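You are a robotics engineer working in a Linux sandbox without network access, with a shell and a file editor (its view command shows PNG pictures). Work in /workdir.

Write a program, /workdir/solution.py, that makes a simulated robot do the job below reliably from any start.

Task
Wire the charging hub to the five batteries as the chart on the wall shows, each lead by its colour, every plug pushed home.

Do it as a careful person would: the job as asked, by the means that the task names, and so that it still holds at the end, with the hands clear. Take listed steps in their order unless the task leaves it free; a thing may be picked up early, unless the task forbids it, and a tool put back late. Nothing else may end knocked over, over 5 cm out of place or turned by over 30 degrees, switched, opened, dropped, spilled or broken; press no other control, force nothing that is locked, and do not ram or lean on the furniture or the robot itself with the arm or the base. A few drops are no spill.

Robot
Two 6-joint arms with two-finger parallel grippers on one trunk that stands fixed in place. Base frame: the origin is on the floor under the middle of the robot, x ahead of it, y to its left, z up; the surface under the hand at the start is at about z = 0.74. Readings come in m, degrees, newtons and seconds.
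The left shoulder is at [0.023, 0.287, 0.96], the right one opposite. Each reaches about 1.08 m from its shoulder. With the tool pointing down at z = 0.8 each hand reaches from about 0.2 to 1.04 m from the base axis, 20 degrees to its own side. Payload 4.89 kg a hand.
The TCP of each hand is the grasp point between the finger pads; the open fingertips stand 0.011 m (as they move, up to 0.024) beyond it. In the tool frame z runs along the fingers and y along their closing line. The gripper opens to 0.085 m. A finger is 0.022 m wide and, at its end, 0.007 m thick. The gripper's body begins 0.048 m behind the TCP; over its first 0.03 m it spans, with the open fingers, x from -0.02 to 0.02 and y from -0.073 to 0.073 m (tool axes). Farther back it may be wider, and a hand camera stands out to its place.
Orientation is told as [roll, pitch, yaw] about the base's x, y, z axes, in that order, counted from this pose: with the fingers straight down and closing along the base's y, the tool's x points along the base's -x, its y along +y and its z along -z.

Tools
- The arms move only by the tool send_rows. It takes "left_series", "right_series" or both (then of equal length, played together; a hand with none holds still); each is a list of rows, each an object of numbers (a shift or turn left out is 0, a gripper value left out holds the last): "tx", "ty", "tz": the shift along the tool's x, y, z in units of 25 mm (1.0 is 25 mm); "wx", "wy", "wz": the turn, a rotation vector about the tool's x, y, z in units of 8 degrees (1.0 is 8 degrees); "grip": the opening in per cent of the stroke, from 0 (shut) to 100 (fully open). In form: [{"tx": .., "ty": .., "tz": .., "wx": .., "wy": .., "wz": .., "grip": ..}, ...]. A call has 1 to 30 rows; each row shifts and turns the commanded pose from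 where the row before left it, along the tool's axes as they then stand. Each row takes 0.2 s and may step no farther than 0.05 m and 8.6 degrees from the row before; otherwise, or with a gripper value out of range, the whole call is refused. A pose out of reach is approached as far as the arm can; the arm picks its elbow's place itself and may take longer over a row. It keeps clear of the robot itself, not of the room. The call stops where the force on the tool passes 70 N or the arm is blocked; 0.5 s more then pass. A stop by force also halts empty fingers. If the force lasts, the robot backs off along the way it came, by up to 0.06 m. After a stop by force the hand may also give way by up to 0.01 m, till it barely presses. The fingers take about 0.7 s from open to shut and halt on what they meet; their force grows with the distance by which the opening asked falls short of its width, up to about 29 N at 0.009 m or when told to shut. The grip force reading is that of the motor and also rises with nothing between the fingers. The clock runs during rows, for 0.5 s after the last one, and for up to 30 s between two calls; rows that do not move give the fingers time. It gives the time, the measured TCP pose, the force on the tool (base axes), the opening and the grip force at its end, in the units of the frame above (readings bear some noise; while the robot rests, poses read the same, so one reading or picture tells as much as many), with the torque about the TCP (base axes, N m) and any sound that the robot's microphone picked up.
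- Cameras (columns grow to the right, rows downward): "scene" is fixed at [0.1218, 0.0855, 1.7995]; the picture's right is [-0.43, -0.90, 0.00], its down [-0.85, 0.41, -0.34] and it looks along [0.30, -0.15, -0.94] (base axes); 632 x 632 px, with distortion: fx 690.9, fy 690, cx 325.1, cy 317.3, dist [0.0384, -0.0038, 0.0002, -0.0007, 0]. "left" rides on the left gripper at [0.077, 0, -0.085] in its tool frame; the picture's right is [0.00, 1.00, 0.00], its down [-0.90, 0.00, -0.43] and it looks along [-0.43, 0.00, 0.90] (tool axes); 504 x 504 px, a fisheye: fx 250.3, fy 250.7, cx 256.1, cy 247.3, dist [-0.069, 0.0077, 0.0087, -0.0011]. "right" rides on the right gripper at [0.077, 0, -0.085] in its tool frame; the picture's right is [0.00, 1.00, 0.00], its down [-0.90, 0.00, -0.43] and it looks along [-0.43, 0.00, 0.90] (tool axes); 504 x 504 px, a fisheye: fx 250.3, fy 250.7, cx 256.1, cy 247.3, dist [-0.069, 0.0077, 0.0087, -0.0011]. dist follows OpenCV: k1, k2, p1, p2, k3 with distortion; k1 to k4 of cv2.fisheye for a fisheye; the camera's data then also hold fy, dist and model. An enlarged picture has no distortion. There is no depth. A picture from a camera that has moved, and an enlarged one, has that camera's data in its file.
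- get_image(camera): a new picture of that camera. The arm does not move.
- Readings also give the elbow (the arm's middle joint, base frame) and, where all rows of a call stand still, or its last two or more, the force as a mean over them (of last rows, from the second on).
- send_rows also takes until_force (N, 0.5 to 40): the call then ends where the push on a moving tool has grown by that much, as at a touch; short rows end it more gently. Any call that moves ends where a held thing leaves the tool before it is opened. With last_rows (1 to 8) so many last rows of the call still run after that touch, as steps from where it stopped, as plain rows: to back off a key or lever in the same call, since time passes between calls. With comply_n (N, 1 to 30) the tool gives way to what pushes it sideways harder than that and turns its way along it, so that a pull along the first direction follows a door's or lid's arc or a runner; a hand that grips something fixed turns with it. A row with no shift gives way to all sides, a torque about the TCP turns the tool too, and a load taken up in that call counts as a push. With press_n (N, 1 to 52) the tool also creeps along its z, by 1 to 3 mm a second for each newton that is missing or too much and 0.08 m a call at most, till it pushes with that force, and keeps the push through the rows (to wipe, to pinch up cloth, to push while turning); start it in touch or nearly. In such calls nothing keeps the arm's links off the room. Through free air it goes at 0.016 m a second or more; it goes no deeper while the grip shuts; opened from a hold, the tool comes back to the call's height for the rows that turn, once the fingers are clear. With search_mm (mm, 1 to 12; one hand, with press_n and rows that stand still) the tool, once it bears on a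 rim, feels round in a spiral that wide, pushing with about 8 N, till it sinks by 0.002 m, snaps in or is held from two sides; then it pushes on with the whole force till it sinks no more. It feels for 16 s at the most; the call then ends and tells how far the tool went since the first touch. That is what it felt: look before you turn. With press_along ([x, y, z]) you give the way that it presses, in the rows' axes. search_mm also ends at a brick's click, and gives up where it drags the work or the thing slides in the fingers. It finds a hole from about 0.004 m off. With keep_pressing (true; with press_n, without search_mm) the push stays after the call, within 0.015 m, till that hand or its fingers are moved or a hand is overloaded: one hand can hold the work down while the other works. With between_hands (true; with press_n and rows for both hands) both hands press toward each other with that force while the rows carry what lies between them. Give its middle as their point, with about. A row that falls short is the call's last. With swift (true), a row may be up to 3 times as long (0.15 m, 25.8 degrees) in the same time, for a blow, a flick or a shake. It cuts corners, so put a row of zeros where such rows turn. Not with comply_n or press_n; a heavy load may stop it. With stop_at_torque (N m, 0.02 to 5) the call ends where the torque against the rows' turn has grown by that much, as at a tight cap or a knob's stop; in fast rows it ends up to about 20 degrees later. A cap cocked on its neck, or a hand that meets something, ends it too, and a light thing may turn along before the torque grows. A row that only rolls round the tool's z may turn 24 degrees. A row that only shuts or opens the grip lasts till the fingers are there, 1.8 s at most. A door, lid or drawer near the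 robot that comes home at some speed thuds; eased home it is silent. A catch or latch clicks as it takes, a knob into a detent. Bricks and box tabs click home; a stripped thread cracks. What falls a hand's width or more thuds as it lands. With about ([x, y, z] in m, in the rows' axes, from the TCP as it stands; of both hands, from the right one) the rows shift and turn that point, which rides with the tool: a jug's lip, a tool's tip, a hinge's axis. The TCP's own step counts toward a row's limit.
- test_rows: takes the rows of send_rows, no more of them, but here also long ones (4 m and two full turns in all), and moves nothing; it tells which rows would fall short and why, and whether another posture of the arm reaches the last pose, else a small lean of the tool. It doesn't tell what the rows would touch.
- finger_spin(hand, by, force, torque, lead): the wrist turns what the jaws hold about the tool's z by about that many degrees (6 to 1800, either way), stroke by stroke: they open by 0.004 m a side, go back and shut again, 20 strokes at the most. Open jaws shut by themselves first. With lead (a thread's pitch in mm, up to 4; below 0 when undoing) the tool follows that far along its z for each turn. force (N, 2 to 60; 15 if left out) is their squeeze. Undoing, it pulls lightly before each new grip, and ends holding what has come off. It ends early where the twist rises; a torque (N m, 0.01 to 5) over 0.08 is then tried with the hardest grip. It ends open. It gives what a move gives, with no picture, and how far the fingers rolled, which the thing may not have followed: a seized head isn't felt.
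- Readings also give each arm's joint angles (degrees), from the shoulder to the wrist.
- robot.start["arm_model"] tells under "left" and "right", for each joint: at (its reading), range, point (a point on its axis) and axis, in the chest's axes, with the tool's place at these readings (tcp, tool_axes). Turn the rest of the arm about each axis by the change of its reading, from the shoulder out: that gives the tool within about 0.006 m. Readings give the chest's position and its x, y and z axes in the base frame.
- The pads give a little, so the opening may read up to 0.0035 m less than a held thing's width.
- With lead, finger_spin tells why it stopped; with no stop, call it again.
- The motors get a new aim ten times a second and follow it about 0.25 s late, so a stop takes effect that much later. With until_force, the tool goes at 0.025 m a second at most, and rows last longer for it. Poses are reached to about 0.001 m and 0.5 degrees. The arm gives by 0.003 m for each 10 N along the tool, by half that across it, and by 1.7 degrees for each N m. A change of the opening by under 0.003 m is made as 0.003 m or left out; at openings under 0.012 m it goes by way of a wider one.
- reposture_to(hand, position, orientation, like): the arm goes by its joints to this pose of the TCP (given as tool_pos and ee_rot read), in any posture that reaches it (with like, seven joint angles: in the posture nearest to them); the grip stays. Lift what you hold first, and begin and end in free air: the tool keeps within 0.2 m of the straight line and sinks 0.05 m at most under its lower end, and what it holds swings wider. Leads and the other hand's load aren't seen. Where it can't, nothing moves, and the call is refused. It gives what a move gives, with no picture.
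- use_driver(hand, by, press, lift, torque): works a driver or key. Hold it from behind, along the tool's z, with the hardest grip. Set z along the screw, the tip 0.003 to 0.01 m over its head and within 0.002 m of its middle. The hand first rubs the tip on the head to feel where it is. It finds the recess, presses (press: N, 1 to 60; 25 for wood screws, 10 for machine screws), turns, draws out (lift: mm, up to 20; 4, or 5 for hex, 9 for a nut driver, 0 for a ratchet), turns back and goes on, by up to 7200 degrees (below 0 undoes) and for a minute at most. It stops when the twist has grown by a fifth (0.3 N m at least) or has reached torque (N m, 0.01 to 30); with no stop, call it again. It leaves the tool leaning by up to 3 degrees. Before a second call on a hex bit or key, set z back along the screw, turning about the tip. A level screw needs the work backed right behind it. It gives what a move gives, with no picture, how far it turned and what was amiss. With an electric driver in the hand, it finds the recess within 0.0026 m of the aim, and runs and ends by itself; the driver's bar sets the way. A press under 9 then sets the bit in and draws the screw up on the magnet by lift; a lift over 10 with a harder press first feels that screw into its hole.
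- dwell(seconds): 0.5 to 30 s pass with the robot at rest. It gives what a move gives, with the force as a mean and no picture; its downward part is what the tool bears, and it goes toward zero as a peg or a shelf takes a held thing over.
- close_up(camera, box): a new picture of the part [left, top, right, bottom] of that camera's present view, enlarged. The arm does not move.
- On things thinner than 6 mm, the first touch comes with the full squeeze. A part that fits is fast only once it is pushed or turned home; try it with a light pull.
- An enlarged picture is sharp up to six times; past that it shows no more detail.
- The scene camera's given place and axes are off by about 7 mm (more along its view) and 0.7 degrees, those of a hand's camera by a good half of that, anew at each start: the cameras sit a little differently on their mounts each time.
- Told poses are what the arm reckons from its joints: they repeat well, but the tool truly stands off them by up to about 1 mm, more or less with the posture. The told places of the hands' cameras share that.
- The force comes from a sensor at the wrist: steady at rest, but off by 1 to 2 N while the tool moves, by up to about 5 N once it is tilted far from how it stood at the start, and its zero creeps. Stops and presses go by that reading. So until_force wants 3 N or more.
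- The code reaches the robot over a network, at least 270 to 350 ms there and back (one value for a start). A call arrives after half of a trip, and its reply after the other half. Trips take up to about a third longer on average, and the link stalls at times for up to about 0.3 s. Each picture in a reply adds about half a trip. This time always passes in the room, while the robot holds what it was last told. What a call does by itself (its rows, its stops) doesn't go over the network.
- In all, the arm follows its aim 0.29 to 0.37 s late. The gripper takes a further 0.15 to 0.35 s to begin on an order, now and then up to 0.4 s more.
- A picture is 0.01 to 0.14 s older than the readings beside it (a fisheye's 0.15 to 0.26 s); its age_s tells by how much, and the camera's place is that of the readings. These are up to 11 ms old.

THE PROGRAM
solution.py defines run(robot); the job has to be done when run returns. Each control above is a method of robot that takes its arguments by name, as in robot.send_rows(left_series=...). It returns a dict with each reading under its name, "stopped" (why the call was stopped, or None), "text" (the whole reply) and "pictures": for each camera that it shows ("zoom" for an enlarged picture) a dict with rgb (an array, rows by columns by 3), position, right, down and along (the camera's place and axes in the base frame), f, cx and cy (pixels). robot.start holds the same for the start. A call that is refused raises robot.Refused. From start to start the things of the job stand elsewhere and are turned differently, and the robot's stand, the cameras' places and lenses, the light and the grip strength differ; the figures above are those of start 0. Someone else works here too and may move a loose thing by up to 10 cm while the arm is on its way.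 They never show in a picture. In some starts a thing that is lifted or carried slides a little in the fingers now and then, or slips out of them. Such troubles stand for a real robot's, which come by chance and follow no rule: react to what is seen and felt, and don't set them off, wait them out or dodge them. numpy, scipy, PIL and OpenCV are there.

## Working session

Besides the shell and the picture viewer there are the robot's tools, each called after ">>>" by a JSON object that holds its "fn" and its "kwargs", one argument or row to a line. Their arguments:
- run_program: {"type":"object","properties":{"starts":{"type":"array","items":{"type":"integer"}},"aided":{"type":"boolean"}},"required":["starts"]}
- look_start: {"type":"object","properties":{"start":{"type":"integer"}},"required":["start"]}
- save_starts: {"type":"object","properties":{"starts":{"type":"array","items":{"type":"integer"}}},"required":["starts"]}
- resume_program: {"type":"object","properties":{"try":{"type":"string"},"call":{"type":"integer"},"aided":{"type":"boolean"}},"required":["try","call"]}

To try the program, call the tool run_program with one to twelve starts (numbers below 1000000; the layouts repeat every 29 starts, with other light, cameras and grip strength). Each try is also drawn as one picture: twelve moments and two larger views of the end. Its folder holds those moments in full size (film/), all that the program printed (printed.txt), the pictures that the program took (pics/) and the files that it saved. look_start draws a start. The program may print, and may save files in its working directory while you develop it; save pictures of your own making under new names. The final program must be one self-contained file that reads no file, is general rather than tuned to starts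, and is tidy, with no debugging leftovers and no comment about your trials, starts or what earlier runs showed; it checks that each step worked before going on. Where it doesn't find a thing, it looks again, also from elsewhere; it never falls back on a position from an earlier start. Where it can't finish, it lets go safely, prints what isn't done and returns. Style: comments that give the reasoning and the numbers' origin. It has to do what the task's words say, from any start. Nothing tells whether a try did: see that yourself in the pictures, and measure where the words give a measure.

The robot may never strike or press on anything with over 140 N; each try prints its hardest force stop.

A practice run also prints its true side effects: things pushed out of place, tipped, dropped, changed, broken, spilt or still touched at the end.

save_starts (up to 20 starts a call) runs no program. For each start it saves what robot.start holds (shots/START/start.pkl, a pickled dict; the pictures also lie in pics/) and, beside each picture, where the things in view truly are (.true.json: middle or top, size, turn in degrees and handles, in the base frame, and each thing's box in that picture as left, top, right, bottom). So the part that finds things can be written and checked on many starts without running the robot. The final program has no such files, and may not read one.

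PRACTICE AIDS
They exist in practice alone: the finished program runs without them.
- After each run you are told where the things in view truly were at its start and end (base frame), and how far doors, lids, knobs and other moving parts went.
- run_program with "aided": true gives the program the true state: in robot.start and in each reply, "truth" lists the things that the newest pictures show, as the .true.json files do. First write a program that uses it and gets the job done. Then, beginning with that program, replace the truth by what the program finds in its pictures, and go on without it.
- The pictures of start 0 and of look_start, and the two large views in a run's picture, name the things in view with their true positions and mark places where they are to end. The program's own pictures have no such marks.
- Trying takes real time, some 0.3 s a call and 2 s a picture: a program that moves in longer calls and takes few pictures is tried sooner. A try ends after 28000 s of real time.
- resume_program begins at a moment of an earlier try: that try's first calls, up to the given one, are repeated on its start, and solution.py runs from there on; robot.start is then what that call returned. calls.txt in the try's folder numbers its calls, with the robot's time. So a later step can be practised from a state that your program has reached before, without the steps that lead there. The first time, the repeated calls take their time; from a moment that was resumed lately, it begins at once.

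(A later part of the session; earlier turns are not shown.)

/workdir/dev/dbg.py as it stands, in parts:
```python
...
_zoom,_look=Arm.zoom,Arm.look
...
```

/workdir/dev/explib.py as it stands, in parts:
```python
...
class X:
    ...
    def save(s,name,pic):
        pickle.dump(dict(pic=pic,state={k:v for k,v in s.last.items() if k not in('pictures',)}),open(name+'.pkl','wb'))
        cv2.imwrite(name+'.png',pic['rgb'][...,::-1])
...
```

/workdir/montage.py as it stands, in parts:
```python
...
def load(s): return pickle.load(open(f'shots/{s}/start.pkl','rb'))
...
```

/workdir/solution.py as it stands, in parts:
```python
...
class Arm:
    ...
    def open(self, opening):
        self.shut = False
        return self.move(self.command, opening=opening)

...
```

```bash
cd /workdir; python - <<'E'
from PIL import Image
import glob
for st in (203,205):
    fs=sorted(glob.glob(f'runs/053_start{st}/pics/*_zoom.png'))[-10:]
    ims=[Image.open(f).convert('RGB').resize((380,380)) for f in fs]
    M=Image.new('RGB',(380*5,760))
    for i,im in enumerate(ims): M.paste(im,((i%5)*380,(i//5)*380))
    M.save(f'v/fin{st}.png')
E
grep -n "def inspect" -A48 solution.py
```

```text
1106:    def inspect(self):
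1107-        """Look closely at all ports; true if every plug is there and home."""
1108-        self.withdraw()
1109-        move_together({arm: [looking_at(self.ports[kind][2], 0.2, 0, 28)]
1110-                       for kind, arm in self.arms.items()}, STROKE)
1111-        self.short = {plug.key: plug for plug in map(self.check_port, self.chart)
1112-                      if plug and not self.is_home(plug)}
1113-        return len(self.plugged) == len(self.chart) and not self.short
1114-
1115-    def is_home(self, plug):
1116-        """Whether it sits deep and straight, within twice what a picture can tell."""
1117-        seated = self.seated(plug.key)
1118-        return ((seated.front - plug.front)[0] < 0.0012
1119-                and abs(plug.heading - seated.heading) < 4.5 and abs(plug.pitch) < 8)
1120-
1121-    # Planning
1122-
1123-    def clearance(self, pose, opening):
1124-        """How far the hand stays from wall, trunk, hub, batteries and plugs in their ports."""
1125-        # Boxes are: x from, x to, middle y, half length, height.
1126-        boxes = [(self.middle[0] + WALL_DISTANCE, np.inf, 0.0, np.inf, np.inf),
1127-                 (-np.inf, TRUNK_FRONT, 0.0, np.inf, TRUNK_TOP - self.bench)]
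1128-        for kind, ports in self.ports.items():
1129-            length, depth, height = kind.box
1130-            x, y, _ = ports[2]
1131-            boxes.append((x, x + depth, y, length / 2, height))
1132-            if kind is SMALL:       # the batteries stand in a low tray
1133-                boxes.append((x - 0.005, x + depth, y, length / 2 + 0.012, 0.012))
1134-        for key in self.plugged:
1135-            x, y, _ = self.seated(key).front
1136-            boxes += [(x - BODY_LENGTH - 0.001, x, y, key[1].width / 2, PORT_HEIGHT + 0.0045),
1137-                      (x - BODY_LENGTH - SLEEVE_LENGTH, x, y, 0.003, PORT_HEIGHT + 0.003)]
1138-        x, y, z = (pose.point(gripper_points(opening)) - self.bench * Z).T
1139-        return min(np.max([near - x, x - far, abs(y - middle) - half, z - top], axis=0).min()
1140-                   for near, far, middle, half, top in boxes)
1141-
1142-    def holds_at(self, arm, point, yaws, slants, opening, height=0.0):
1143-        """The holds round a point, at these yaws and (tilt, lean), that have room."""
1144-        for tilt, lean in slants:
1145-            for yaw in yaws:
1146-                # A leaning pad grips with its low corner, so that must come to the point.
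1147-                place = point + 0.0002 * lean * turned(yaw)[:, 0]
1148-                pose = standing_on(self.bench + height, place, (yaw, tilt, lean), opening)
1149-                if arm.has_room(pose) and self.clearance(pose, opening) > 0.0025:
1150-                    yield Hold(arm, pose, opening)
1151-
1152-    def grips(self, plug, top=None):
1153-        """The holds that are fit for plugging in, the best first.
1154-
```

View /workdir/v/fin203.png

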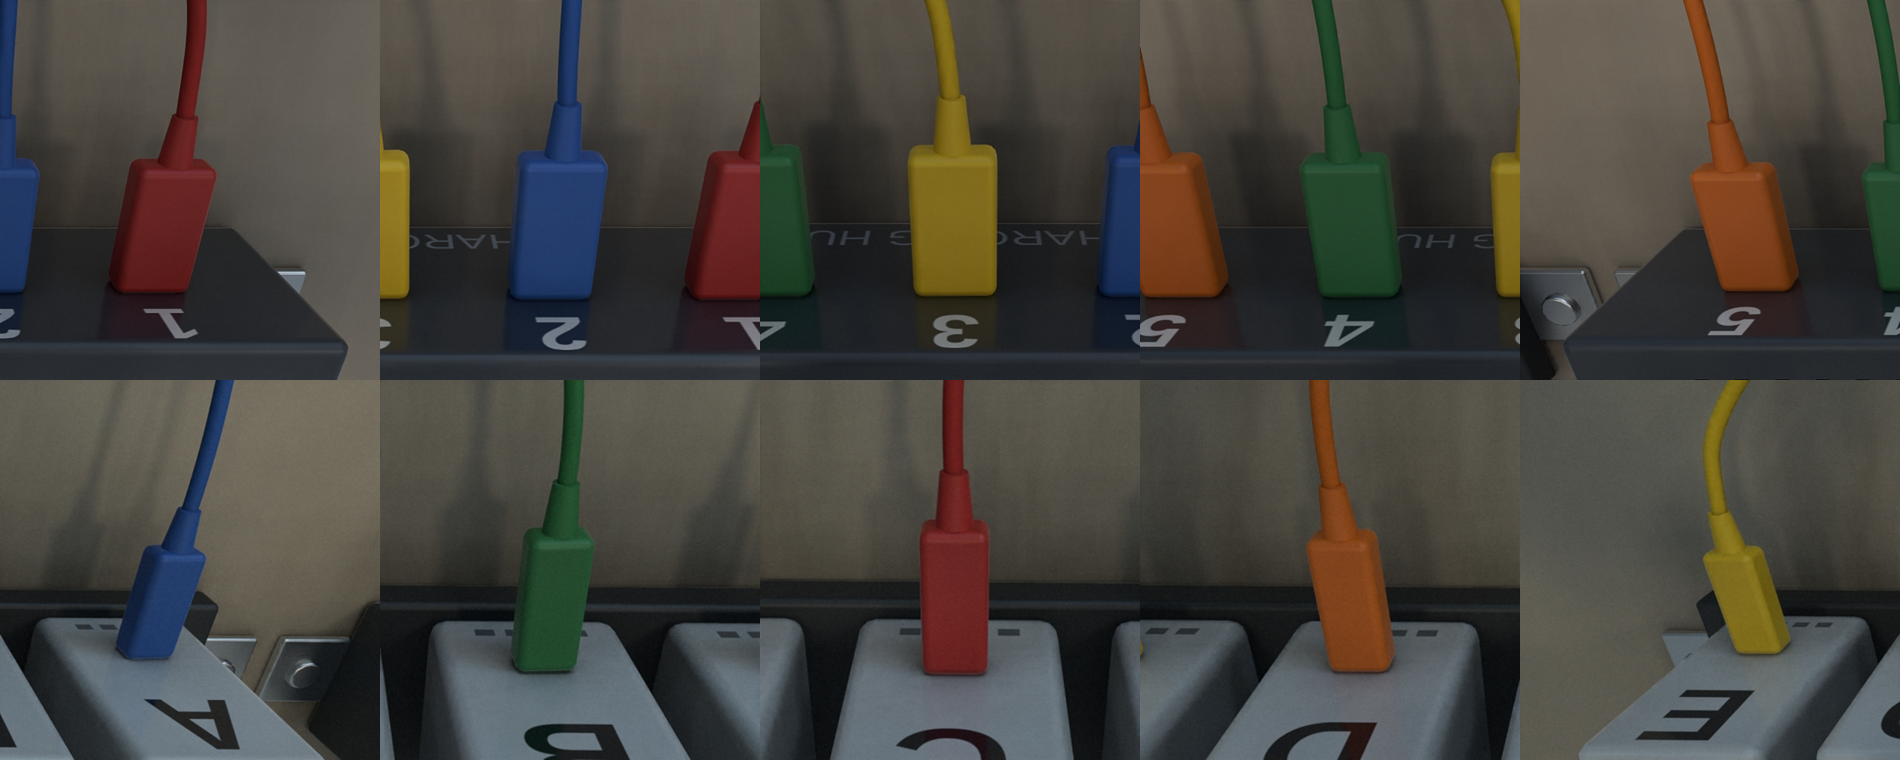

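>>> {"fn": "run_program", "kwargs": {
  "starts": [212,213,214,215,216,217,218,219,220]
}}

```text
start 212: the program ran to its end; ended at 497 s after 298 calls; force stops 0; side effects: none; picture: runs/054_start212/film.png
truly, at the start (base frame, m): red lead middle [0.38, 0.149, 0.742]; red wide plug middle [0.349, 0.422, 0.744], turned 6.0 degrees; red small plug middle [0.411, -0.122, 0.745], turned 179.0 degrees; blue lead middle [0.216, -0.021, 0.742]; blue wide plug middle [0.232, 0.253, 0.744], turned -3.0 degrees; blue small plug middle [0.201, -0.294, 0.744], turned 177.0 degrees; yellow lead middle [0.406, -0.062, 0.742]; yellow wide plug middle [0.403, 0.207, 0.744], turned 11.0 degrees; yellow small plug middle [0.388, -0.33, 0.744], turned -180.0 degrees; green lead middle [0.337, 0.051, 0.743]; green wide plug middle [0.389, 0.32, 0.745], turned -19.0 degrees; green small plug middle [0.307, -0.22, 0.744], turned 174.0 degrees; orange lead middle [0.266, 0.057, 0.742]; orange wide plug middle [0.259, 0.331, 0.744], turned 1.0 degrees; orange small plug middle [0.273, -0.216, 0.744], turned -179.0 degrees
truly, at the end (base frame, m): red lead middle [0.324, 0.081, 0.754]; red wide plug middle [0.427, 0.271, 0.776], turned -90.0 degrees; red small plug middle [0.425, -0.115, 0.776], turned -90.0 degrees; blue lead middle [0.315, 0.067, 0.756]; blue wide plug middle [0.427, 0.233, 0.776], turned -90.0 degrees; blue small plug middle [0.425, -0.003, 0.776], turned -90.0 degrees; yellow lead middle [0.345, -0.014, 0.751]; yellow wide plug middle [0.427, 0.195, 0.776], turned -90.0 degrees; yellow small plug middle [0.425, -0.227, 0.776], turned -90.0 degrees; green lead middle [0.294, 0.03, 0.754]; green wide plug middle [0.427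, 0.157, 0.776], turned -90.0 degrees; green small plug middle [0.425, -0.059, 0.776], turned -90.0 degrees; orange lead middle [0.3, -0.019, 0.753]; orange wide plug middle [0.427, 0.119, 0.776], turned -90.0 degrees; orange small plug middle [0.425, -0.171, 0.775], turned -90.0 degrees

start 213: the program ran to its end; ended at 530 s after 306 calls; force stops 0; side effects: none; picture: runs/054_start213/film.png
truly, at the start (base frame, m): red lead middle [0.362, -0.107, 0.743]; red wide plug middle [0.324, 0.164, 0.744], turned 8.0 degrees; red small plug middle [0.4, -0.377, 0.744], turned -172.0 degrees; blue lead middle [0.259, -0.279, 0.742]; blue wide plug middle [0.225, -0.013, 0.744], turned -3.0 degrees; blue small plug middle [0.299, -0.546, 0.744], turned -174.0 degrees; yellow lead middle [0.367, -0.187, 0.742]; yellow wide plug middle [0.356, 0.087, 0.744], turned 3.0 degrees; yellow small plug middle [0.379, -0.46, 0.744], turned -178.0 degrees; green lead middle [0.274, -0.2, 0.743]; green wide plug middle [0.29, 0.073, 0.745], turned 5.0 degrees; green small plug middle [0.246, -0.472, 0.744], turned 175.0 degrees; orange lead middle [0.289, -0.036, 0.743]; orange wide plug middle [0.319, 0.236, 0.744], turned -8.0 degrees; orange small plug middle [0.271, -0.309, 0.747], turned -178.0 degrees
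truly, at the end (base frame, m): red lead middle [0.326, -0.121, 0.752]; red wide plug middle [0.426, 0.071, 0.776], turned -90.0 degrees; red small plug middle [0.425, -0.315, 0.776], turned -90.0 degrees; blue lead middle [0.292, -0.085, 0.756]; blue wide plug middle [0.426, 0.033, 0.776], turned -90.0 degrees; blue small plug middle [0.425, -0.203, 0.776], turned -90.0 degrees; yellow lead middle [0.343, -0.214, 0.752]; yellow wide plug middle [0.427, -0.005, 0.776], turned -90.0 degrees; yellow small plug middle [0.425, -0.427, 0.776], turned -90.0 degrees; green lead middle [0.301, -0.168, 0.753]; green wide plug middle [0.426, -0.043, 0.776], turned -90.0 degrees; green small plug middle [0.425, -0.259, 0.776], turned -90.0 degrees; orange lead middle [0.3, -0.221, 0.755]; orange wide plug middle [0.427, -0.081, 0.776], turned -90.0 degrees; orange small plug middle [0.425, -0.371, 0.776], turned -90.0 degrees

start 214: the program ran to its end; ended at 601 s after 348 calls; force stops 0; side effects: none; picture: runs/054_start214/film.png
truly, at the start (base frame, m): red lead middle [0.431, -0.148, 0.742]; red wide plug middle [0.431, 0.126, 0.744], turned 0.0 degrees; red small plug middle [0.433, -0.422, 0.744], turned -180.0 degrees; blue lead middle [0.319, -0.063, 0.742]; blue wide plug middle [0.326, 0.212, 0.744], turned -2.0 degrees; blue small plug middle [0.312, -0.336, 0.744], turned 178.0 degrees; yellow lead middle [0.356, -0.13, 0.742]; yellow wide plug middle [0.351, 0.144, 0.744], turned 2.0 degrees; yellow small plug middle [0.35, -0.404, 0.744], turned 176.0 degrees; green lead middle [0.38, -0.196, 0.742]; green wide plug middle [0.395, 0.079, 0.744], turned -3.0 degrees; green small plug middle [0.365, -0.469, 0.744], turned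 177.0 degrees; orange lead middle [0.236, -0.073, 0.742]; orange wide plug middle [0.214, 0.2, 0.744], turned 5.0 degrees; orange small plug middle [0.259, -0.346, 0.744], turned -175.0 degrees
truly, at the end (base frame, m): red lead middle [0.325, -0.071, 0.753]; red wide plug middle [0.427, 0.121, 0.776], turned -90.0 degrees; red small plug middle [0.425, -0.265, 0.776], turned -90.0 degrees; blue lead middle [0.294, -0.04, 0.753]; blue wide plug middle [0.427, 0.083, 0.776], turned -90.0 degrees; blue small plug middle [0.425, -0.153, 0.776], turned -90.0 degrees; yellow lead middle [0.339, -0.166, 0.759]; yellow wide plug middle [0.427, 0.045, 0.776], turned -90.0 degrees; yellow small plug middle [0.425, -0.377, 0.776], turned -90.0 degrees; green lead middle [0.323, -0.151, 0.754]; green wide plug middle [0.427, 0.007, 0.776], turned -90.0 degrees; green small plug middle [0.425, -0.209, 0.776], turned -89.0 degrees; orange lead middle [0.299, -0.176, 0.755]; orange wide plug middle [0.427, -0.031, 0.776], turned -90.0 degrees; orange small plug middle [0.425, -0.321, 0.775], turned -90.0 degrees

start 215: the program ran to its end; ended at 613 s after 350 calls; force stops 0; side effects: none; picture: runs/054_start215/film.png
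truly, at the start (base frame, m): red lead middle [0.416, 0.162, 0.742]; red wide plug middle [0.403, 0.435, 0.744], turned 5.0 degrees; red small plug middle [0.44, -0.109, 0.744], turned -177.0 degrees; blue lead middle [0.391, -0.051, 0.743]; blue wide plug middle [0.406, 0.221, 0.747], turned 2.0 degrees; blue small plug middle [0.346, -0.32, 0.744], turned 172.0 degrees; yellow lead middle [0.456, 0.039, 0.742]; yellow wide plug middle [0.443, 0.314, 0.744], turned 3.0 degrees; yellow small plug middle [0.468, -0.234, 0.744], turned -177.0 degrees; green lead middle [0.379, -0.035, 0.742]; green wide plug middle [0.357, 0.237, 0.744], turned 5.0 degrees; green small plug middle [0.405, -0.305, 0.744], turned 176.0 degrees; orange lead middle [0.307, 0.058, 0.742]; orange wide plug middle [0.286, 0.331, 0.744], turned 4.0 degrees; orange small plug middle [0.328, -0.215, 0.744], turned -176.0 degrees
truly, at the end (base frame, m): red lead middle [0.376, 0.08, 0.752]; red wide plug middle [0.476, 0.271, 0.776], turned -90.0 degrees; red small plug middle [0.475, -0.115, 0.776], turned -90.0 degrees; blue lead middle [0.35, 0.084, 0.754]; blue wide plug middle [0.476, 0.233, 0.776], turned -90.0 degrees; blue small plug middle [0.475, -0.003, 0.776], turned -90.0 degrees; yellow lead middle [0.393, -0.018, 0.752]; yellow wide plug middle [0.476, 0.195, 0.775], turned -90.0 degrees; yellow small plug middle [0.475, -0.227, 0.776], turned -91.0 degrees; green lead middle [0.38, 0.103, 0.759]; green wide plug middle [0.476, 0.157, 0.776], turned -90.0 degrees; green small plug middle [0.475, -0.059, 0.776], turned -90.0 degrees; orange lead middle [0.35, -0.03, 0.754]; orange wide plug middle [0.476, 0.119, 0.776], turned -90.0 degrees; orange small plug middle [0.475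, -0.171, 0.776], turned -90.0 degrees

start 216: the program ran to its end; ended at 572 s after 320 calls; force stops 0; side effects: none; picture: runs/054_start216/film.png
truly, at the start (base frame, m): red lead middle [0.354, -0.028, 0.742]; red wide plug middle [0.346, 0.247, 0.744], turned 2.0 degrees; red small plug middle [0.361, -0.301, 0.744], turned -178.0 degrees; blue lead middle [0.3, -0.249, 0.742]; blue wide plug middle [0.248, 0.019, 0.745], turned 23.0 degrees; blue small plug middle [0.336, -0.52, 0.744], turned -173.0 degrees; yellow lead middle [0.424, -0.118, 0.742]; yellow wide plug middle [0.422, 0.157, 0.744], turned 0.0 degrees; yellow small plug middle [0.427, -0.391, 0.744], turned -180.0 degrees; green lead middle [0.31, -0.135, 0.743]; green wide plug middle [0.269, 0.136, 0.745], turned 8.0 degrees; green small plug middle [0.351, -0.405, 0.744], turned -172.0 degrees; orange lead middle [0.272, -0.024, 0.742]; orange wide plug middle [0.286, 0.25, 0.744], turned -3.0 degrees; orange small plug middle [0.257, -0.297, 0.744], turned 177.0 degrees
truly, at the end (base frame, m): red lead middle [0.377, -0.12, 0.753]; red wide plug middle [0.476, 0.071, 0.776], turned -90.0 degrees; red small plug middle [0.475, -0.315, 0.776], turned -90.0 degrees; blue lead middle [0.349, -0.107, 0.754]; blue wide plug middle [0.476, 0.033, 0.776], turned -90.0 degrees; blue small plug middle [0.475, -0.203, 0.776], turned -90.0 degrees; yellow lead middle [0.392, -0.215, 0.753]; yellow wide plug middle [0.477, -0.005, 0.776], turned -90.0 degrees; yellow small plug middle [0.475, -0.427, 0.776], turned -90.0 degrees; green lead middle [0.341, -0.15, 0.754]; green wide plug middle [0.477, -0.043, 0.776], turned -90.0 degrees; green small plug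 middle [0.475, -0.259, 0.776], turned -90.0 degrees; orange lead middle [0.349, -0.23, 0.755]; orange wide plug middle [0.477, -0.081, 0.776], turned -90.0 degrees; orange small plug middle [0.475, -0.371, 0.775], turned -90.0 degrees

start 217: the program ran to its end; ended at 610 s after 345 calls; force stops 0; side effects: none; picture: runs/054_start217/film.png
truly, at the start (base frame, m): red lead middle [0.426, 0.082, 0.742]; red wide plug middle [0.482, 0.35, 0.744], turned -12.0 degrees; red small plug middle [0.374, -0.186, 0.744], turned 169.0 degrees; blue lead middle [0.302, -0.158, 0.742]; blue wide plug middle [0.29, 0.116, 0.744], turned 3.0 degrees; blue small plug middle [0.314, -0.431, 0.744], turned -177.0 degrees; yellow lead middle [0.423, -0.052, 0.742]; yellow wide plug middle [0.47, 0.219, 0.744], turned -13.0 degrees; yellow small plug middle [0.392, -0.323, 0.744], turned 174.0 degrees; green lead middle [0.36, -0.119, 0.742]; green wide plug middle [0.341, 0.155, 0.744], turned 4.0 degrees; green small plug middle [0.378, -0.391, 0.744], turned -176.0 degrees; orange lead middle [0.26, 0.105, 0.742]; orange wide plug middle [0.269, 0.379, 0.744], turned -2.0 degrees; orange small plug middle [0.25, -0.168, 0.744], turned 178.0 degrees
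truly, at the end (base frame, m): red lead middle [0.375, -0.02, 0.754]; red wide plug middle [0.477, 0.171, 0.776], turned -90.0 degrees; red small plug middle [0.475, -0.215, 0.776], turned -90.0 degrees; blue lead middle [0.357, -0.022, 0.755]; blue wide plug middle [0.477, 0.133, 0.776], turned -90.0 degrees; blue small plug middle [0.474, -0.103, 0.776], turned -90.0 degrees; yellow lead middle [0.393, -0.117, 0.753]; yellow wide plug middle [0.477, 0.095, 0.776], turned -90.0 degrees; yellow small plug middle [0.475, -0.327, 0.776], turned -90.0 degrees; green lead middle [0.341, -0.048, 0.754]; green wide plug middle [0.477, 0.057, 0.776], turned -90.0 degrees; green small plug middle [0.475, -0.159, 0.776], turned -90.0 degrees; orange lead middle [0.356, -0.103, 0.758]; orange wide plug middle [0.476, 0.019, 0.776], turned -90.0 degrees; orange small plug middle [0.475, -0.271, 0.776], turned -90.0 degrees

start 218: the program ran to its end; ended at 483 s after 287 calls; force stops 0; side effects: none; picture: runs/054_start218/film.png
truly, at the start (base frame, m): red lead middle [0.41, 0.095, 0.742]; red wide plug middle [0.431, 0.369, 0.744], turned -4.0 degrees; red small plug middle [0.39, -0.177, 0.744], turned 176.0 degrees; blue lead middle [0.308, 0.129, 0.742]; blue wide plug middle [0.363, 0.397, 0.744], turned -10.0 degrees; blue small plug middle [0.266, -0.135, 0.744], turned -170.0 degrees; yellow lead middle [0.444, -0.055, 0.742]; yellow wide plug middle [0.434, 0.219, 0.744], turned 2.0 degrees; yellow small plug middle [0.454, -0.328, 0.744], turned -178.0 degrees; green lead middle [0.338, -0.001, 0.743]; green wide plug middle [0.326, 0.274, 0.745], turned 3.0 degrees; green small plug middle [0.344, -0.274, 0.744], turned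 -179.0 degrees; orange lead middle [0.28, 0.049, 0.743]; orange wide plug middle [0.304, 0.305, 0.744], turned -23.0 degrees; orange small plug middle [0.299, -0.204, 0.744], turned 157.0 degrees
truly, at the end (base frame, m): red lead middle [0.377, 0.079, 0.753]; red wide plug middle [0.477, 0.271, 0.776], turned -90.0 degrees; red small plug middle [0.475, -0.115, 0.776], turned -90.0 degrees; blue lead middle [0.342, 0.114, 0.755]; blue wide plug middle [0.477, 0.233, 0.776], turned -90.0 degrees; blue small plug middle [0.475, -0.003, 0.776], turned -90.0 degrees; yellow lead middle [0.392, -0.016, 0.752]; yellow wide plug middle [0.476, 0.195, 0.776], turned -90.0 degrees; yellow small plug middle [0.475, -0.227, 0.775], turned -90.0 degrees; green lead middle [0.342, 0.036, 0.755]; green wide plug middle [0.477, 0.157, 0.776], turned -90.0 degrees; green small plug middle [0.475, -0.059, 0.776], turned -90.0 degrees; orange lead middle [0.35, -0.023, 0.753]; orange wide plug middle [0.476, 0.119, 0.776], turned -90.0 degrees; orange small plug middle [0.475, -0.171, 0.776], turned -90.0 degrees

start 219: the program ran to its end; ended at 591 s after 344 calls; force stops 0; side effects: none; picture: runs/054_start219/film.png
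truly, at the start (base frame, m): red lead middle [0.497, 0.026, 0.742]; red wide plug middle [0.479, 0.3, 0.744], turned 4.0 degrees; red small plug middle [0.495, -0.246, 0.744], turned 170.0 degrees; blue lead middle [0.343, -0.162, 0.742]; blue wide plug middle [0.328, 0.112, 0.744], turned 3.0 degrees; blue small plug middle [0.358, -0.435, 0.744], turned -177.0 degrees; yellow lead middle [0.52, -0.041, 0.742]; yellow wide plug middle [0.509, 0.233, 0.744], turned 2.0 degrees; yellow small plug middle [0.53, -0.314, 0.744], turned 176.0 degrees; green lead middle [0.463, -0.168, 0.742]; green wide plug middle [0.402, 0.099, 0.744], turned 13.0 degrees; green small plug middle [0.524, -0.435, 0.744], turned -167.0 degrees; orange lead middle [0.382, 0.084, 0.742]; orange wide plug middle [0.4, 0.358, 0.744], turned -4.0 degrees; orange small plug middle [0.365, -0.189, 0.744], turned 176.0 degrees
truly, at the end (base frame, m): red lead middle [0.425, -0.024, 0.752]; red wide plug middle [0.526, 0.171, 0.776], turned -90.0 degrees; red small plug middle [0.525, -0.215, 0.776], turned -90.0 degrees; blue lead middle [0.394, 0.013, 0.753]; blue wide plug middle [0.526, 0.133, 0.775], turned -90.0 degrees; blue small plug middle [0.525, -0.103, 0.775], turned -90.0 degrees; yellow lead middle [0.442, -0.116, 0.752]; yellow wide plug middle [0.527, 0.095, 0.776], turned -90.0 degrees; yellow small plug middle [0.525, -0.327, 0.775], turned -90.0 degrees; green lead middle [0.397, -0.073, 0.755]; green wide plug middle [0.526, 0.057, 0.775], turned -90.0 degrees; green small plug middle [0.525, -0.159, 0.776], turned -90.0 degrees; orange lead middle [0.401, -0.136, 0.753]; orange wide plug middle [0.526, 0.019, 0.776], turned -90.0 degrees; orange small plug middle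 [0.525, -0.271, 0.775], turned -90.0 degrees

start 220: the program ran to its end; ended at 506 s after 294 calls; force stops 0; side effects: none; picture: runs/054_start220/film.png
truly, at the start (base frame, m): red lead middle [0.362, 0.097, 0.743]; red wide plug middle [0.334, 0.368, 0.744], turned 4.0 degrees; red small plug middle [0.395, -0.173, 0.744], turned -175.0 degrees; blue lead middle [0.251, -0.03, 0.742]; blue wide plug middle [0.233, 0.244, 0.744], turned 9.0 degrees; blue small plug middle [0.263, -0.303, 0.744], turned -178.0 degrees; yellow lead middle [0.35, 0.021, 0.743]; yellow wide plug middle [0.372, 0.294, 0.744], turned -7.0 degrees; yellow small plug middle [0.329, -0.251, 0.744], turned 175.0 degrees; green lead middle [0.344, 0.111, 0.743]; green wide plug middle [0.398, 0.378, 0.744], turned -8.0 degrees; green small plug middle [0.303, -0.157, 0.744], turned 169.0 degrees; orange lead middle [0.259, 0.134, 0.742]; orange wide plug middle [0.24, 0.406, 0.744], turned 8.0 degrees; orange small plug middle [0.268, -0.138, 0.744], turned 178.0 degrees
truly, at the end (base frame, m): red lead middle [0.325, 0.077, 0.753]; red wide plug middle [0.427, 0.271, 0.776], turned -90.0 degrees; red small plug middle [0.425, -0.115, 0.776], turned -90.0 degrees; blue lead middle [0.293, 0.112, 0.755]; blue wide plug middle [0.427, 0.233, 0.776], turned -90.0 degrees; blue small plug middle [0.425, -0.003, 0.776], turned -90.0 degrees; yellow lead middle [0.344, -0.008, 0.753]; yellow wide plug middle [0.426, 0.195, 0.776], turned -90.0 degrees; yellow small plug middle [0.425, -0.227, 0.775], turned -90.0 degrees; green lead middle [0.307, 0.026, 0.753]; green wide plug middle [0.427, 0.157, 0.776], turned -90.0 degrees; green small plug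 middle [0.425, -0.059, 0.776], turned -90.0 degrees; orange lead middle [0.299, -0.026, 0.755]; orange wide plug middle [0.427, 0.119, 0.776], turned -90.0 degrees; orange small plug middle [0.425, -0.171, 0.776], turned -90.0 degrees
```

```bash
cd /workdir; for d in runs/054_start*; do echo "== $d $(cat $d/printed.txt)"; done; python - <<'E'
from PIL import Image
import glob
st=217
fs=sorted(glob.glob(f'runs/054_start{st}/pics/*_zoom.png'))[-10:]
print(fs)
ims=[Image.open(f).convert('RGB').resize((380,380)) for f in fs]
M=Image.new('RGB',(380*5,760))
for i,im in enumerate(ims): M.paste(im,((i%5)*380,(i//5)*380))
M.save(f'v/fin{st}.png')
E
tail -45 runs/054_start217/calls.txt | tr '\n' ';'
```

```text
== runs/054_start212 
== runs/054_start213 
== runs/054_start214 
== runs/054_start215 
== runs/054_start216 
== runs/054_start217 
== runs/054_start218 
== runs/054_start219 
== runs/054_start220 
['runs/054_start217/pics/380_zoom.png', 'runs/054_start217/pics/381_zoom.png', 'runs/054_start217/pics/382_zoom.png', 'runs/054_start217/pics/384_zoom.png', 'runs/054_start217/pics/385_zoom.png', 'runs/054_start217/pics/386_zoom.png', 'runs/054_start217/pics/387_zoom.png', 'runs/054_start217/pics/388_zoom.png', 'runs/054_start217/pics/389_zoom.png', 'runs/054_start217/pics/390_zoom.png']
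301 543.3 s close_up;302 544.0 s close_up;303 544.6 s close_up;304 545.4 s close_up;305 546.1 s close_up;306 546.8 s close_up;307 549.7 s send_rows;308 550.1 s test_rows;309 553.4 s send_rows;310 555.0 s send_rows;311 557.9 s send_rows;312 559.5 s send_rows;313 561.2 s send_rows;314 563.2 s send_rows;315 564.9 s send_rows;316 565.2 s test_rows;317 567.5 s send_rows;318 567.8 s close_up;319 569.4 s send_rows;320 570.7 s send_rows;321 573.3 s send_rows;322 574.5 s send_rows;323 575.8 s send_rows;324 578.2 s send_rows;325 578.5 s close_up;326 580.1 s send_rows;327 581.4 s send_rows;328 582.6 s send_rows;329 585.5 s send_rows;330 589.1 s send_rows;331 591.4 s send_rows;332 593.1 s send_rows;333 595.6 s send_rows;334 598.1 s send_rows;335 598.5 s close_up;336 599.2 s close_up;337 601.6 s close_up;338 602.4 s close_up;339 603.1 s close_up;340 603.8 s close_up;341 604.5 s close_up;342 605.3 s close_up;343 606.0 s close_up;344 606.8 s close_up;345 609.7 s send_rows;
```

View /workdir/v/fin217.png

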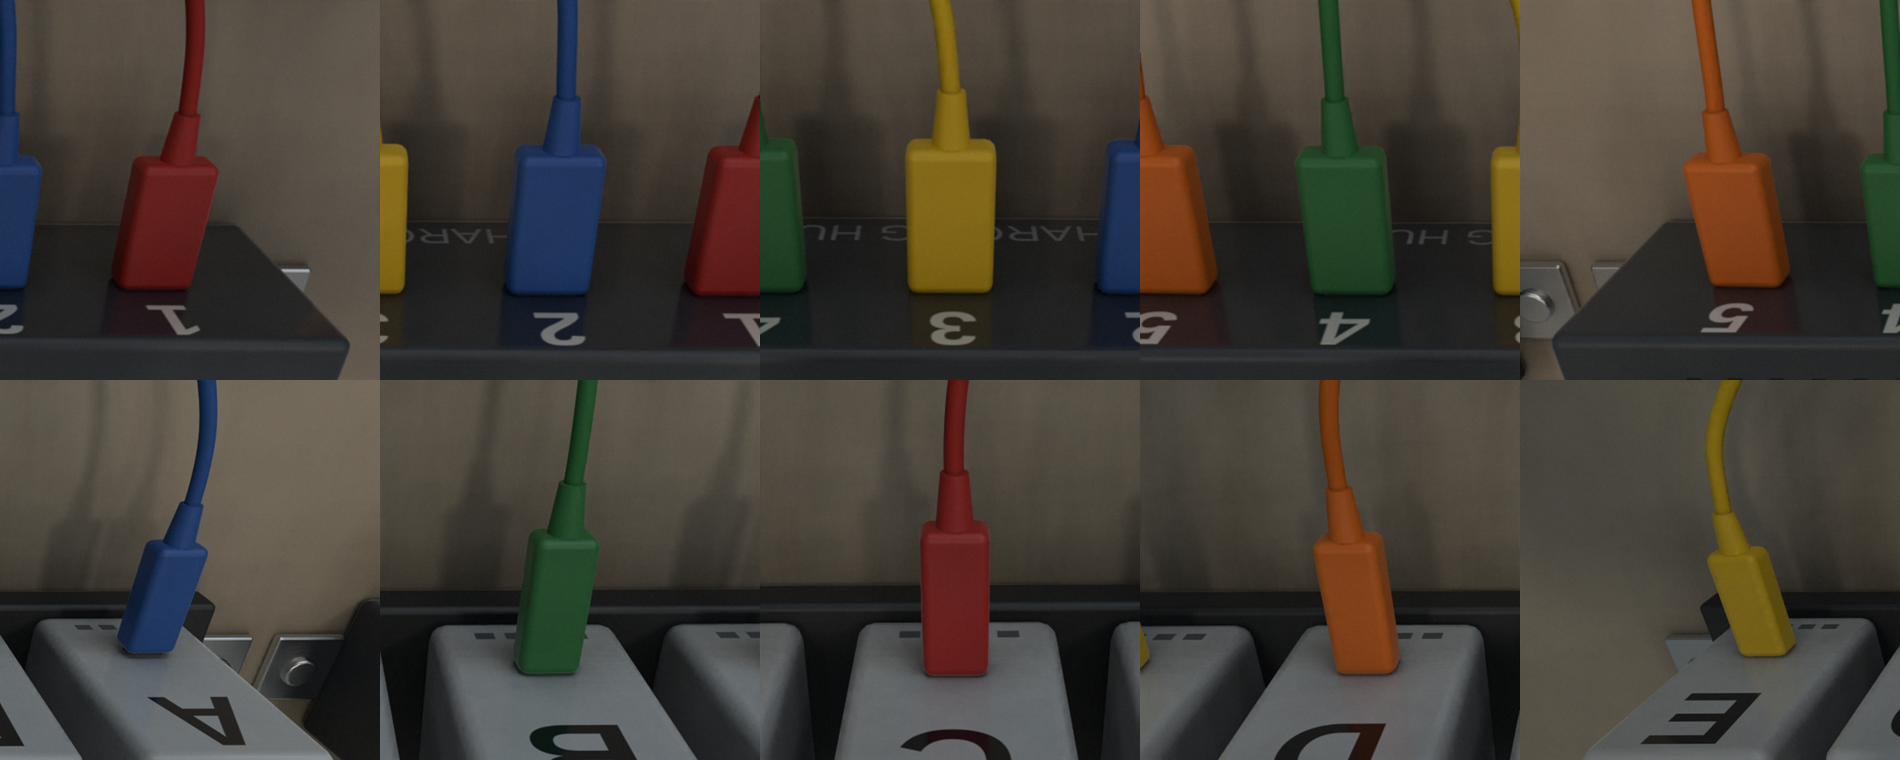

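```bash
cd /workdir; python - <<'E'
from PIL import Image, ImageDraw
import glob,json,os
st=217
fs=sorted(glob.glob(f'runs/054_start{st}/pics/*_zoom.png'))
for f in fs[-40:]:
    j=json.load(open(f.replace('.png','.json')))
    print(os.path.basename(f),[round(x,3) for x in j['position']],[round(x,2) for x in j['along']])
fs=fs[-22:-10]
ims=[Image.open(f).convert('RGB').resize((320,320)) for f in fs]
M=Image.new('RGB',(320*6,640))
for i,im in enumerate(ims):
    ImageDraw.Draw(im).text((4,4),os.path.basename(fs[i]),fill='white'); M.paste(im,((i%6)*320,(i//6)*320))
M.save(f'v/fin{st}b.png')
E
cat dev/mkresume.sh; cat dev/resume_tpl.py | head -60; cat dev/dbg0.py; cat dev/build.sh; md5sum solution.py; cp solution.py dev/solution_053.py
```

```text
139_zoom.png [0.437, 0.202, 0.949] [0.14, 0.41, -0.9]
148_zoom.png [0.306, -0.16, 0.949] [-0.09, -0.42, -0.9]
158_zoom.png [0.374, 0.173, 0.882] [0.42, -0.0, -0.91]
171_zoom.png [0.375, -0.215, 0.877] [0.45, -0.01, -0.9]
185_zoom.png [0.345, 0.071, 0.949] [-0.02, 0.43, -0.9]
194_zoom.png [0.374, -0.311, 0.948] [0.02, -0.43, -0.9]
204_zoom.png [0.371, 0.058, 0.88] [0.44, 0.0, -0.9]
216_zoom.png [0.375, -0.159, 0.878] [0.45, -0.0, -0.89]
231_zoom.png [0.271, 0.258, 0.906] [-0.04, 0.8, -0.6]
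239_zoom.png [0.258, -0.087, 0.949] [-0.02, -0.43, -0.9]
249_zoom.png [0.337, 0.015, 0.839] [0.79, 0.04, -0.61]
261_zoom.png [0.376, -0.271, 0.879] [0.44, -0.01, -0.9]
275_zoom.png [0.244, -0.115, 0.948] [0.24, -0.37, -0.9]
286_zoom.png [0.38, -0.271, 0.885] [0.4, -0.01, -0.92]
299_zoom.png [0.294, 0.032, 0.95] [-0.02, 0.43, -0.9]
307_zoom.png [0.324, -0.351, 0.948] [-0.09, -0.44, -0.9]
317_zoom.png [0.372, 0.135, 0.881] [0.44, -0.0, -0.9]
329_zoom.png [0.378, -0.098, 0.882] [0.42, -0.06, -0.91]
340_zoom.png [0.398, 0.096, 0.953] [0.54, 0.0, -0.84]
341_zoom.png [0.398, 0.096, 0.953] [0.54, 0.0, -0.84]
343_zoom.png [0.398, 0.096, 0.953] [0.54, 0.0, -0.84]
344_zoom.png [0.398, 0.096, 0.953] [0.54, 0.0, -0.84]
345_zoom.png [0.398, 0.096, 0.953] [0.54, 0.0, -0.84]
346_zoom.png [0.4, -0.216, 0.95] [0.54, -0.01, -0.84]
347_zoom.png [0.4, -0.216, 0.95] [0.54, -0.01, -0.84]
348_zoom.png [0.4, -0.216, 0.95] [0.54, -0.01, -0.84]
349_zoom.png [0.4, -0.216, 0.95] [0.54, -0.01, -0.84]
350_zoom.png [0.4, -0.216, 0.95] [0.54, -0.01, -0.84]
362_zoom.png [0.383, -0.104, 0.88] [0.39, -0.0, -0.92]
370_zoom.png [0.396, -0.099, 0.886] [0.38, -0.04, -0.92]
380_zoom.png [0.398, 0.096, 0.953] [0.54, 0.0, -0.84]
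381_zoom.png [0.398, 0.096, 0.953] [0.54, 0.0, -0.84]
382_zoom.png [0.398, 0.096, 0.953] [0.54, 0.0, -0.84]
384_zoom.png [0.398, 0.096, 0.953] [0.54, 0.0, -0.84]
385_zoom.png [0.398, 0.096, 0.953] [0.54, 0.0, -0.84]
386_zoom.png [0.4, -0.217, 0.95] [0.54, -0.0, -0.84]
387_zoom.png [0.4, -0.217, 0.95] [0.54, -0.0, -0.84]
388_zoom.png [0.4, -0.217, 0.95] [0.54, -0.0, -0.84]
389_zoom.png [0.4, -0.217, 0.95] [0.54, -0.0, -0.84]
390_zoom.png [0.4, -0.217, 0.95] [0.54, -0.0, -0.84]
#!/bin/bash
# mkresume.sh run n start "only list"
sed "s/__ARGS__/('$1',$2,$3)/; s/__ONLY__/'$4'.split()/" /workdir/dev/resume_tpl.py > /workdir/dev/resume.py
/workdir/dev/build.sh dev/dbg0.py dev/dbg.py dev/resume.py

# ---- resume hook
_run2=run
def run(robot):
    import glob
    RUN,N,START=__ARGS__
    dl,dr=[_pk.load(open(glob.glob(f'/workdir/runs/{RUN}/v{n:03d}_look_*.pkl')[0],'rb')) for n in (N-1,N)]
    st=dict(_pk.load(open(f'/workdir/shots/{START}/start.pkl','rb')))
    r=robot.dwell(seconds=0.5); st.update({k:v for k,v in r.items() if k!='pictures'})
    st['pictures']={c:robot.get_image(camera=c)['pictures'][c] for c in('left','right')}
    class R:
        start=st; Refused=robot.Refused
        def __getattr__(s,n): return getattr(robot,n)
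    KN={k.name:k for k in KINDS}
    def fp(j):
        j.ports={KN[k]:p for k,p in dl['ports'].items()}; j.middle=np.mean([p[2] for p in j.ports.values()],axis=0); j.bench=j.middle[2]-PORT_HEIGHT
        j.chart={(c,KN[k]):n for (c,k),n in dl['chart'].items()}; j.plugged={(c,KN[k]) for c,k in dl['home']}
        for arm,d in zip(j.arms.values(),(dl,dr)): arm.mount_error=d['err']; arm.bench_chroma=d['chroma']
    Job.find_ports=fp; Job.learn_colours=Job.find_chart=lambda j:None
    ONLY=__ONLY__
    if ONLY:
        lp=Job.loose_plugs
        def lp2(j):
            l=[p for p in lp(j) if p.colour[0]+p.kind.name[0].upper() in ONLY]
            if not l: raise GiveUp('experiment over')
            return l
        Job.loose_plugs=lp2
    _run2(R())


# ======================= DEBUG (development only) =======================
import pickle as _pk, time as _time
np.set_printoptions(precision=4,suppress=True,linewidth=220)
_N=[0]; _T0=_time.time(); _TRUTH={}
def keep(tag,view,**kw):
    _N[0]+=1; name=f'v{_N[0]:03d}_{tag}'
    _pk.dump(dict(picture=view.picture,truth=dict(_TRUTH),**kw),open(name+'.pkl','wb'))
    cv2.imwrite(name+'.jpg',view.rgb[...,::-1]); return name
class Spy:
    def __init__(s,robot): s.r=robot; s.start=robot.start; s.Refused=robot.Refused; s.n=0; s.t=0; s.last=None
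    def __getattr__(s,name):
        f=getattr(s.r,name)
        def g(**kw):
            r=f(**kw); s.n+=1; s.t=r.get('t',s.t); s.last=r
            if r.get('truth') is not None and name in('get_image','close_up'):
                _TRUTH.clear(); _TRUTH.update({t['name']:t for t in r['truth']})
            if r.get('stopped') and 'changed by as much' not in r['stopped']: print(f'   [call {s.n} t {s.t}] STOPPED',r['stopped'])
            h=[l for l in r.get('text','').split('\n') if l.startswith('heard')]
            if h: print(f'   [call {s.n} t {s.t}]',h)
            return r
        return g
#!/bin/bash
# build.sh [extra files]: solution.py = the parts (+ debugging or experiment files)
cd /workdir; cat dev/src/p*.py "$@" > solution.py; python -m py_compile solution.py
d93a3adba3f4fdae1b624016916a0b68  solution.py
```

View /workdir/v/fin217b.png

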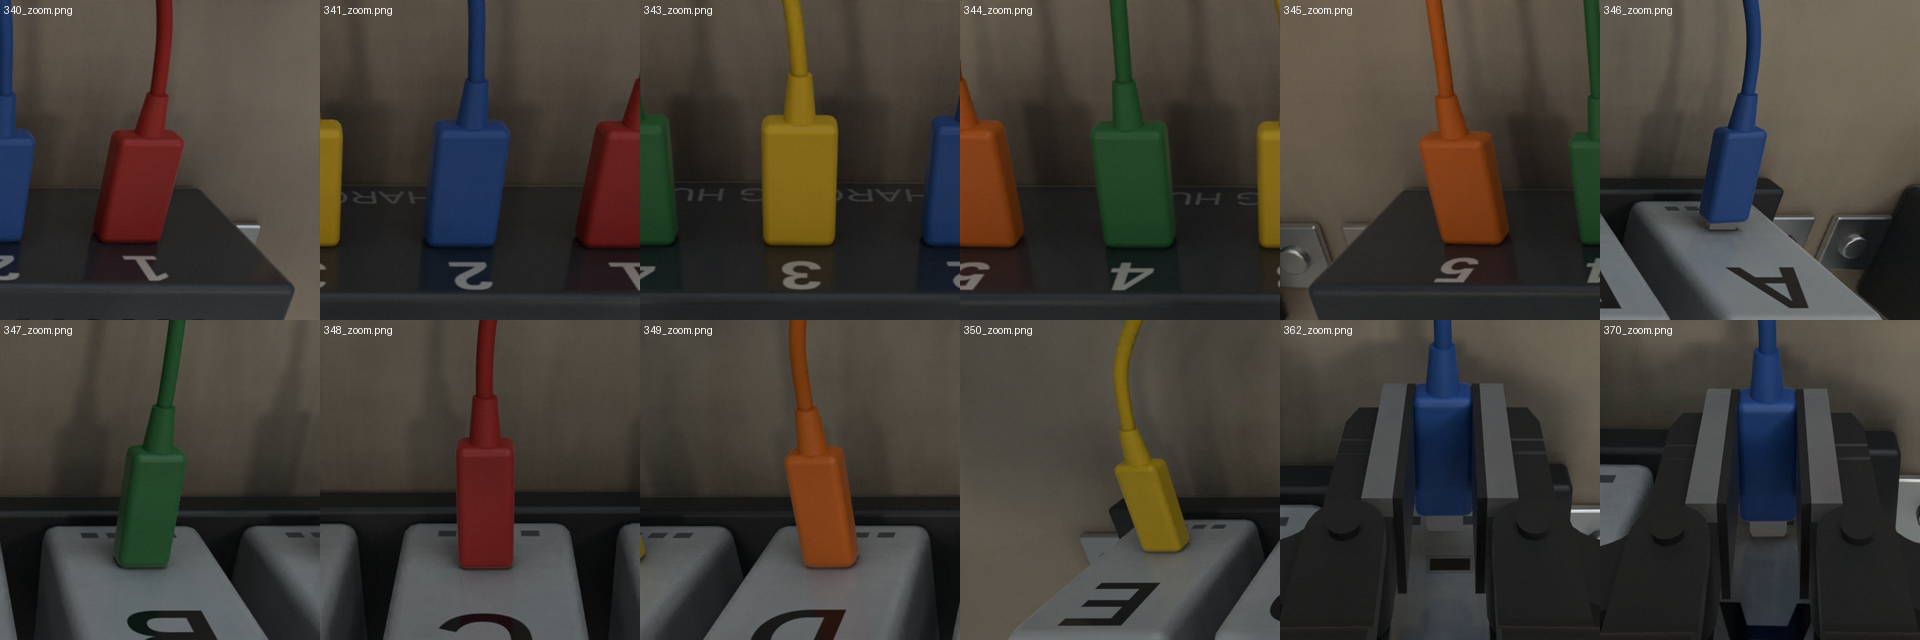

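```bash
cd /workdir; sed -n 150,330p solution.py
```

```text
    The target comes to lie 21 degrees off the tool's z: near the middle of the
    picture, and clear of the fingertips, which begin at 31.
    """
    pose = Pose(target, (yaw, tilt, slant - 21.0))
    sight = np.array([-np.sin(np.radians(21.0)), 0.0, np.cos(np.radians(21.0))])
    return pose.shifted(-pose.axes @ (CAMERA_PLACE + distance * sight))


# --- Pictures ----------------------------------------------------------------
class View:
    """A picture with its camera, put right by the error of the camera's mount."""

    def __init__(self, picture, mount_error, bench_chroma=0j):
        self.picture, self.rgb, self.bench_chroma = picture, picture["rgb"], bench_chroma
        told = np.array([picture["right"], picture["down"], picture["along"]])
        self.origin = picture["position"] + mount_error[:3] @ told
        self.axes = Rotation.from_rotvec(mount_error[3:]).as_matrix().T @ told
        self.focal = np.array([picture["f"], picture.get("fy", picture["f"])])
        self.centre = np.array([picture["cx"], picture["cy"]])

    def project(self, points):
        local = (np.asarray(points) - self.origin) @ self.axes.T
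        across, along = local[..., :2], local[..., 2:]
        if self.picture.get("model") == "fisheye":
            radius = np.maximum(np.linalg.norm(across, axis=-1, keepdims=True), 1e-9)
            angle = np.arctan2(radius, along)
            bent = angle * np.polyval([*self.picture["dist"][::-1], 1.0], angle ** 2)
            return across * bent / radius * self.focal + self.centre
        return across / np.maximum(along, 1e-6) * self.focal + self.centre

    def pixel_size(self, point):
        return np.linalg.norm(point - self.origin) / self.focal[0]

    def onto_plane(self, point, axis, level):
        """Where the line of sight through a point meets the plane axis . p = level."""
        sight = point - self.origin
        return self.origin + sight * (level - self.origin @ axis) / (sight @ axis)

    def rectify(self, centre, right, down, size, resolution):
        """The picture as if it were painted on a plane and seen square on."""
        a, b = plane_grid(size, resolution)
        pixels = self.project(centre + a[..., None] * right + b[..., None] * down)
        return cv2.remap(self.rgb, pixels.astype(np.float32), None, cv2.INTER_LINEAR)


def chroma(rgb):
    log = np.log(rgb.astype(np.float32) + 8)    # the 8 tames the noise of dark parts
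    return log[..., 0] - log[..., 1] + 1j * (log[..., 2] - log[..., 1])


def colour_strengths(rgb, bench_chroma):
    """For each lead colour a picture that is about 1 on it and 0 elsewhere."""
    tint = chroma(rgb) - bench_chroma
    references = np.array(list(COLOURS.values()), np.complex64)[:, None, None]
    nearest = (tint * np.conj(references / abs(references))).real.argmax(0)
    strength = np.minimum((tint / references).real, ((tint - GREY) / (references - GREY)).real)
    return {colour: np.where(nearest == i, strength[i].clip(0), 0).astype(np.float32)
            for i, colour in enumerate(COLOURS)}


def best_match(scores):
    """The highest score and its place (right, down) from the middle, in pixels."""
    row, column = np.unravel_index(scores.argmax(), scores.shape)
    place = np.array([column, row], float)
    for axis, line, index in ((0, scores[row], column), (1, scores[:, column], row)):
        if 0 < index < len(line) - 1:
            before, peak, after = line[index - 1:index + 2]
            place[axis] += 0.5 * (before - after) / min(before - 2 * peak + after, -1e-9)
    return float(scores[row, column]), place - (np.array(scores.shape[::-1]) - 1) / 2


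# --- Arms --------------------------------------------------------------------
class Arm:
    """One arm with its gripper and camera.

    pose is what the arm last reported.  command is where it has been sent,
    which is what rows count from; the two differ while the tool presses.
    """

    def __init__(self, robot, name):
        self.robot, self.name = robot, name
        self.side = 1 if name == "left" else -1
        self.shoulder = np.add(robot.start["chest position"],
                               robot.start["arm_model"][name]["point"][0])
        self.mount_error = np.zeros(6)
        self.bench_chroma = 0j
        self.shut = False
        self.read(robot.start, 0.0)
        self.command = self.pose
        lens = robot.start["pictures"][name]
        self.lens_axes = np.array([lens["right"], lens["down"], lens["along"]]) @ self.pose.axes

    def read(self, reply, near_yaw):
        turn = Rotation.from_euler("xyz", reply[self.name + "_ee_rot"], degrees=True)
        self.pose = Pose(reply[self.name + "_tool_pos"], angles_of(turn.as_matrix(), near_yaw))
        self.force = np.array(reply[self.name + "_contact_force"])
        self.opening = reply[self.name + "_gripper_width"]
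        self.heard_snap = "snap" in reply.get("text", "")

    def follow(self, reply, poses):
        """Take in the reply to rows that led through the poses; true if it got there."""
        start, goal = self.command, poses[-1]
        self.read(reply, poses[len(poses) // 2].angles[0])
        miss, stopped = self.pose.position - goal.position, reply["stopped"]
        arrived = (np.linalg.norm(miss) < 0.008
                   and max(abs(self.pose.angles - goal.angles)) < 3 and not stopped)
        if stopped and "lies on the row's line" in stopped:     # as after a touch
            nearest = min([start, *poses], key=lambda pose: pose.gap(self.pose))
            line = unit(goal.position - start.position)
            self.command = nearest.shifted(line * (line @ (self.pose.position - nearest.position)))
        elif not stopped and np.linalg.norm(self.force) > max(3, 1000 * np.linalg.norm(miss)):
            self.command = goal     # it presses on something; the arm gives by 0.3 mm a newton
        elif arrived and goal.gap(self.pose) < 0.003:
            # Half of a small miss is the arm's scatter, half an error of this bookkeeping.
            self.command = Pose(goal.position + miss / 2, (goal.angles + self.pose.angles) / 2)
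        else:       # stopped, or out of reach: the robot counts on from where the tool is
            self.command = self.pose
        return arrived

    def rows(self, poses):
        rows = []
        for last, pose in zip([self.command, *poses], poses):
            shift = (pose.position - last.position) @ last.axes / ROW_SHIFT
            turn = Rotation.from_matrix(last.axes.T @ pose.axes).as_rotvec(degrees=True) / ROW_TURN
            rows.append(dict(zip(ROW_KEYS, map(float, (*shift, *turn)))))
        return rows

    def move(self, *path, **options):
        """Go through the poses; true if the arm got to the last one."""
        return move_together({self: path}, **options)

    def shift(self, way, **options):
        return self.move(self.command.shifted(way), **options)

    def relax(self):
        """Stop pressing on whatever the tool touches."""
        if np.linalg.norm(self.force) > TOUCH:
            self.move(self.pose)

    def open(self, opening):
        self.shut = False
        return self.move(self.command, opening=opening)

    def close(self, opening=0.0):
        self.shut = True
        self.move(self.command, opening=opening)

    def holds(self, width):
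        """Whether something at least about that wide keeps the shut fingers apart."""
        return self.shut and self.opening > width - 0.0015

    def to_wrist(self, pose):
        """The level way from the shoulder to the wrist."""
        return (pose.point(-WRIST_DISTANCE * Z) - self.shoulder) * (1, 1, 0)

    def has_room(self, pose):
        """A quick filter for poses within reach; can_reach has the last word."""
        return WRIST_NEAREST < np.linalg.norm(self.to_wrist(pose)) < WRIST_FARTHEST

    def off_shoulder(self, pose):
        """The pose, set outward till the wrist has 25 mm to spare at the shoulder."""
        out = self.to_wrist(pose)
        return pose.shifted(max(WRIST_NEAREST + 0.025 - np.linalg.norm(out), 0) * unit(out))

    def detour(self, start, goal):
        """Two poses between two others, by which the wrist gets round the shoulder."""
        return [self.off_shoulder(start.toward(goal, share)) for share in (1 / 3, 2 / 3)]

    def can_reach(self, *path):
        rows = self.rows(in_steps({self: path}, 0.15, 30.0)[self])
        reply = self.robot.test_rows(**{self.name + "_series": rows})
        return not any("fall short" in key for key in reply)

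    def look(self):
        picture = self.robot.get_image(camera=self.name)["pictures"][self.name]
        return View(picture, self.mount_error, self.bench_chroma)

    def zoom(self, point, radius):
        """An enlarged picture of all that lies within the radius of a point."""
        right, down, along = self.lens_axes @ self.pose.axes.T
```

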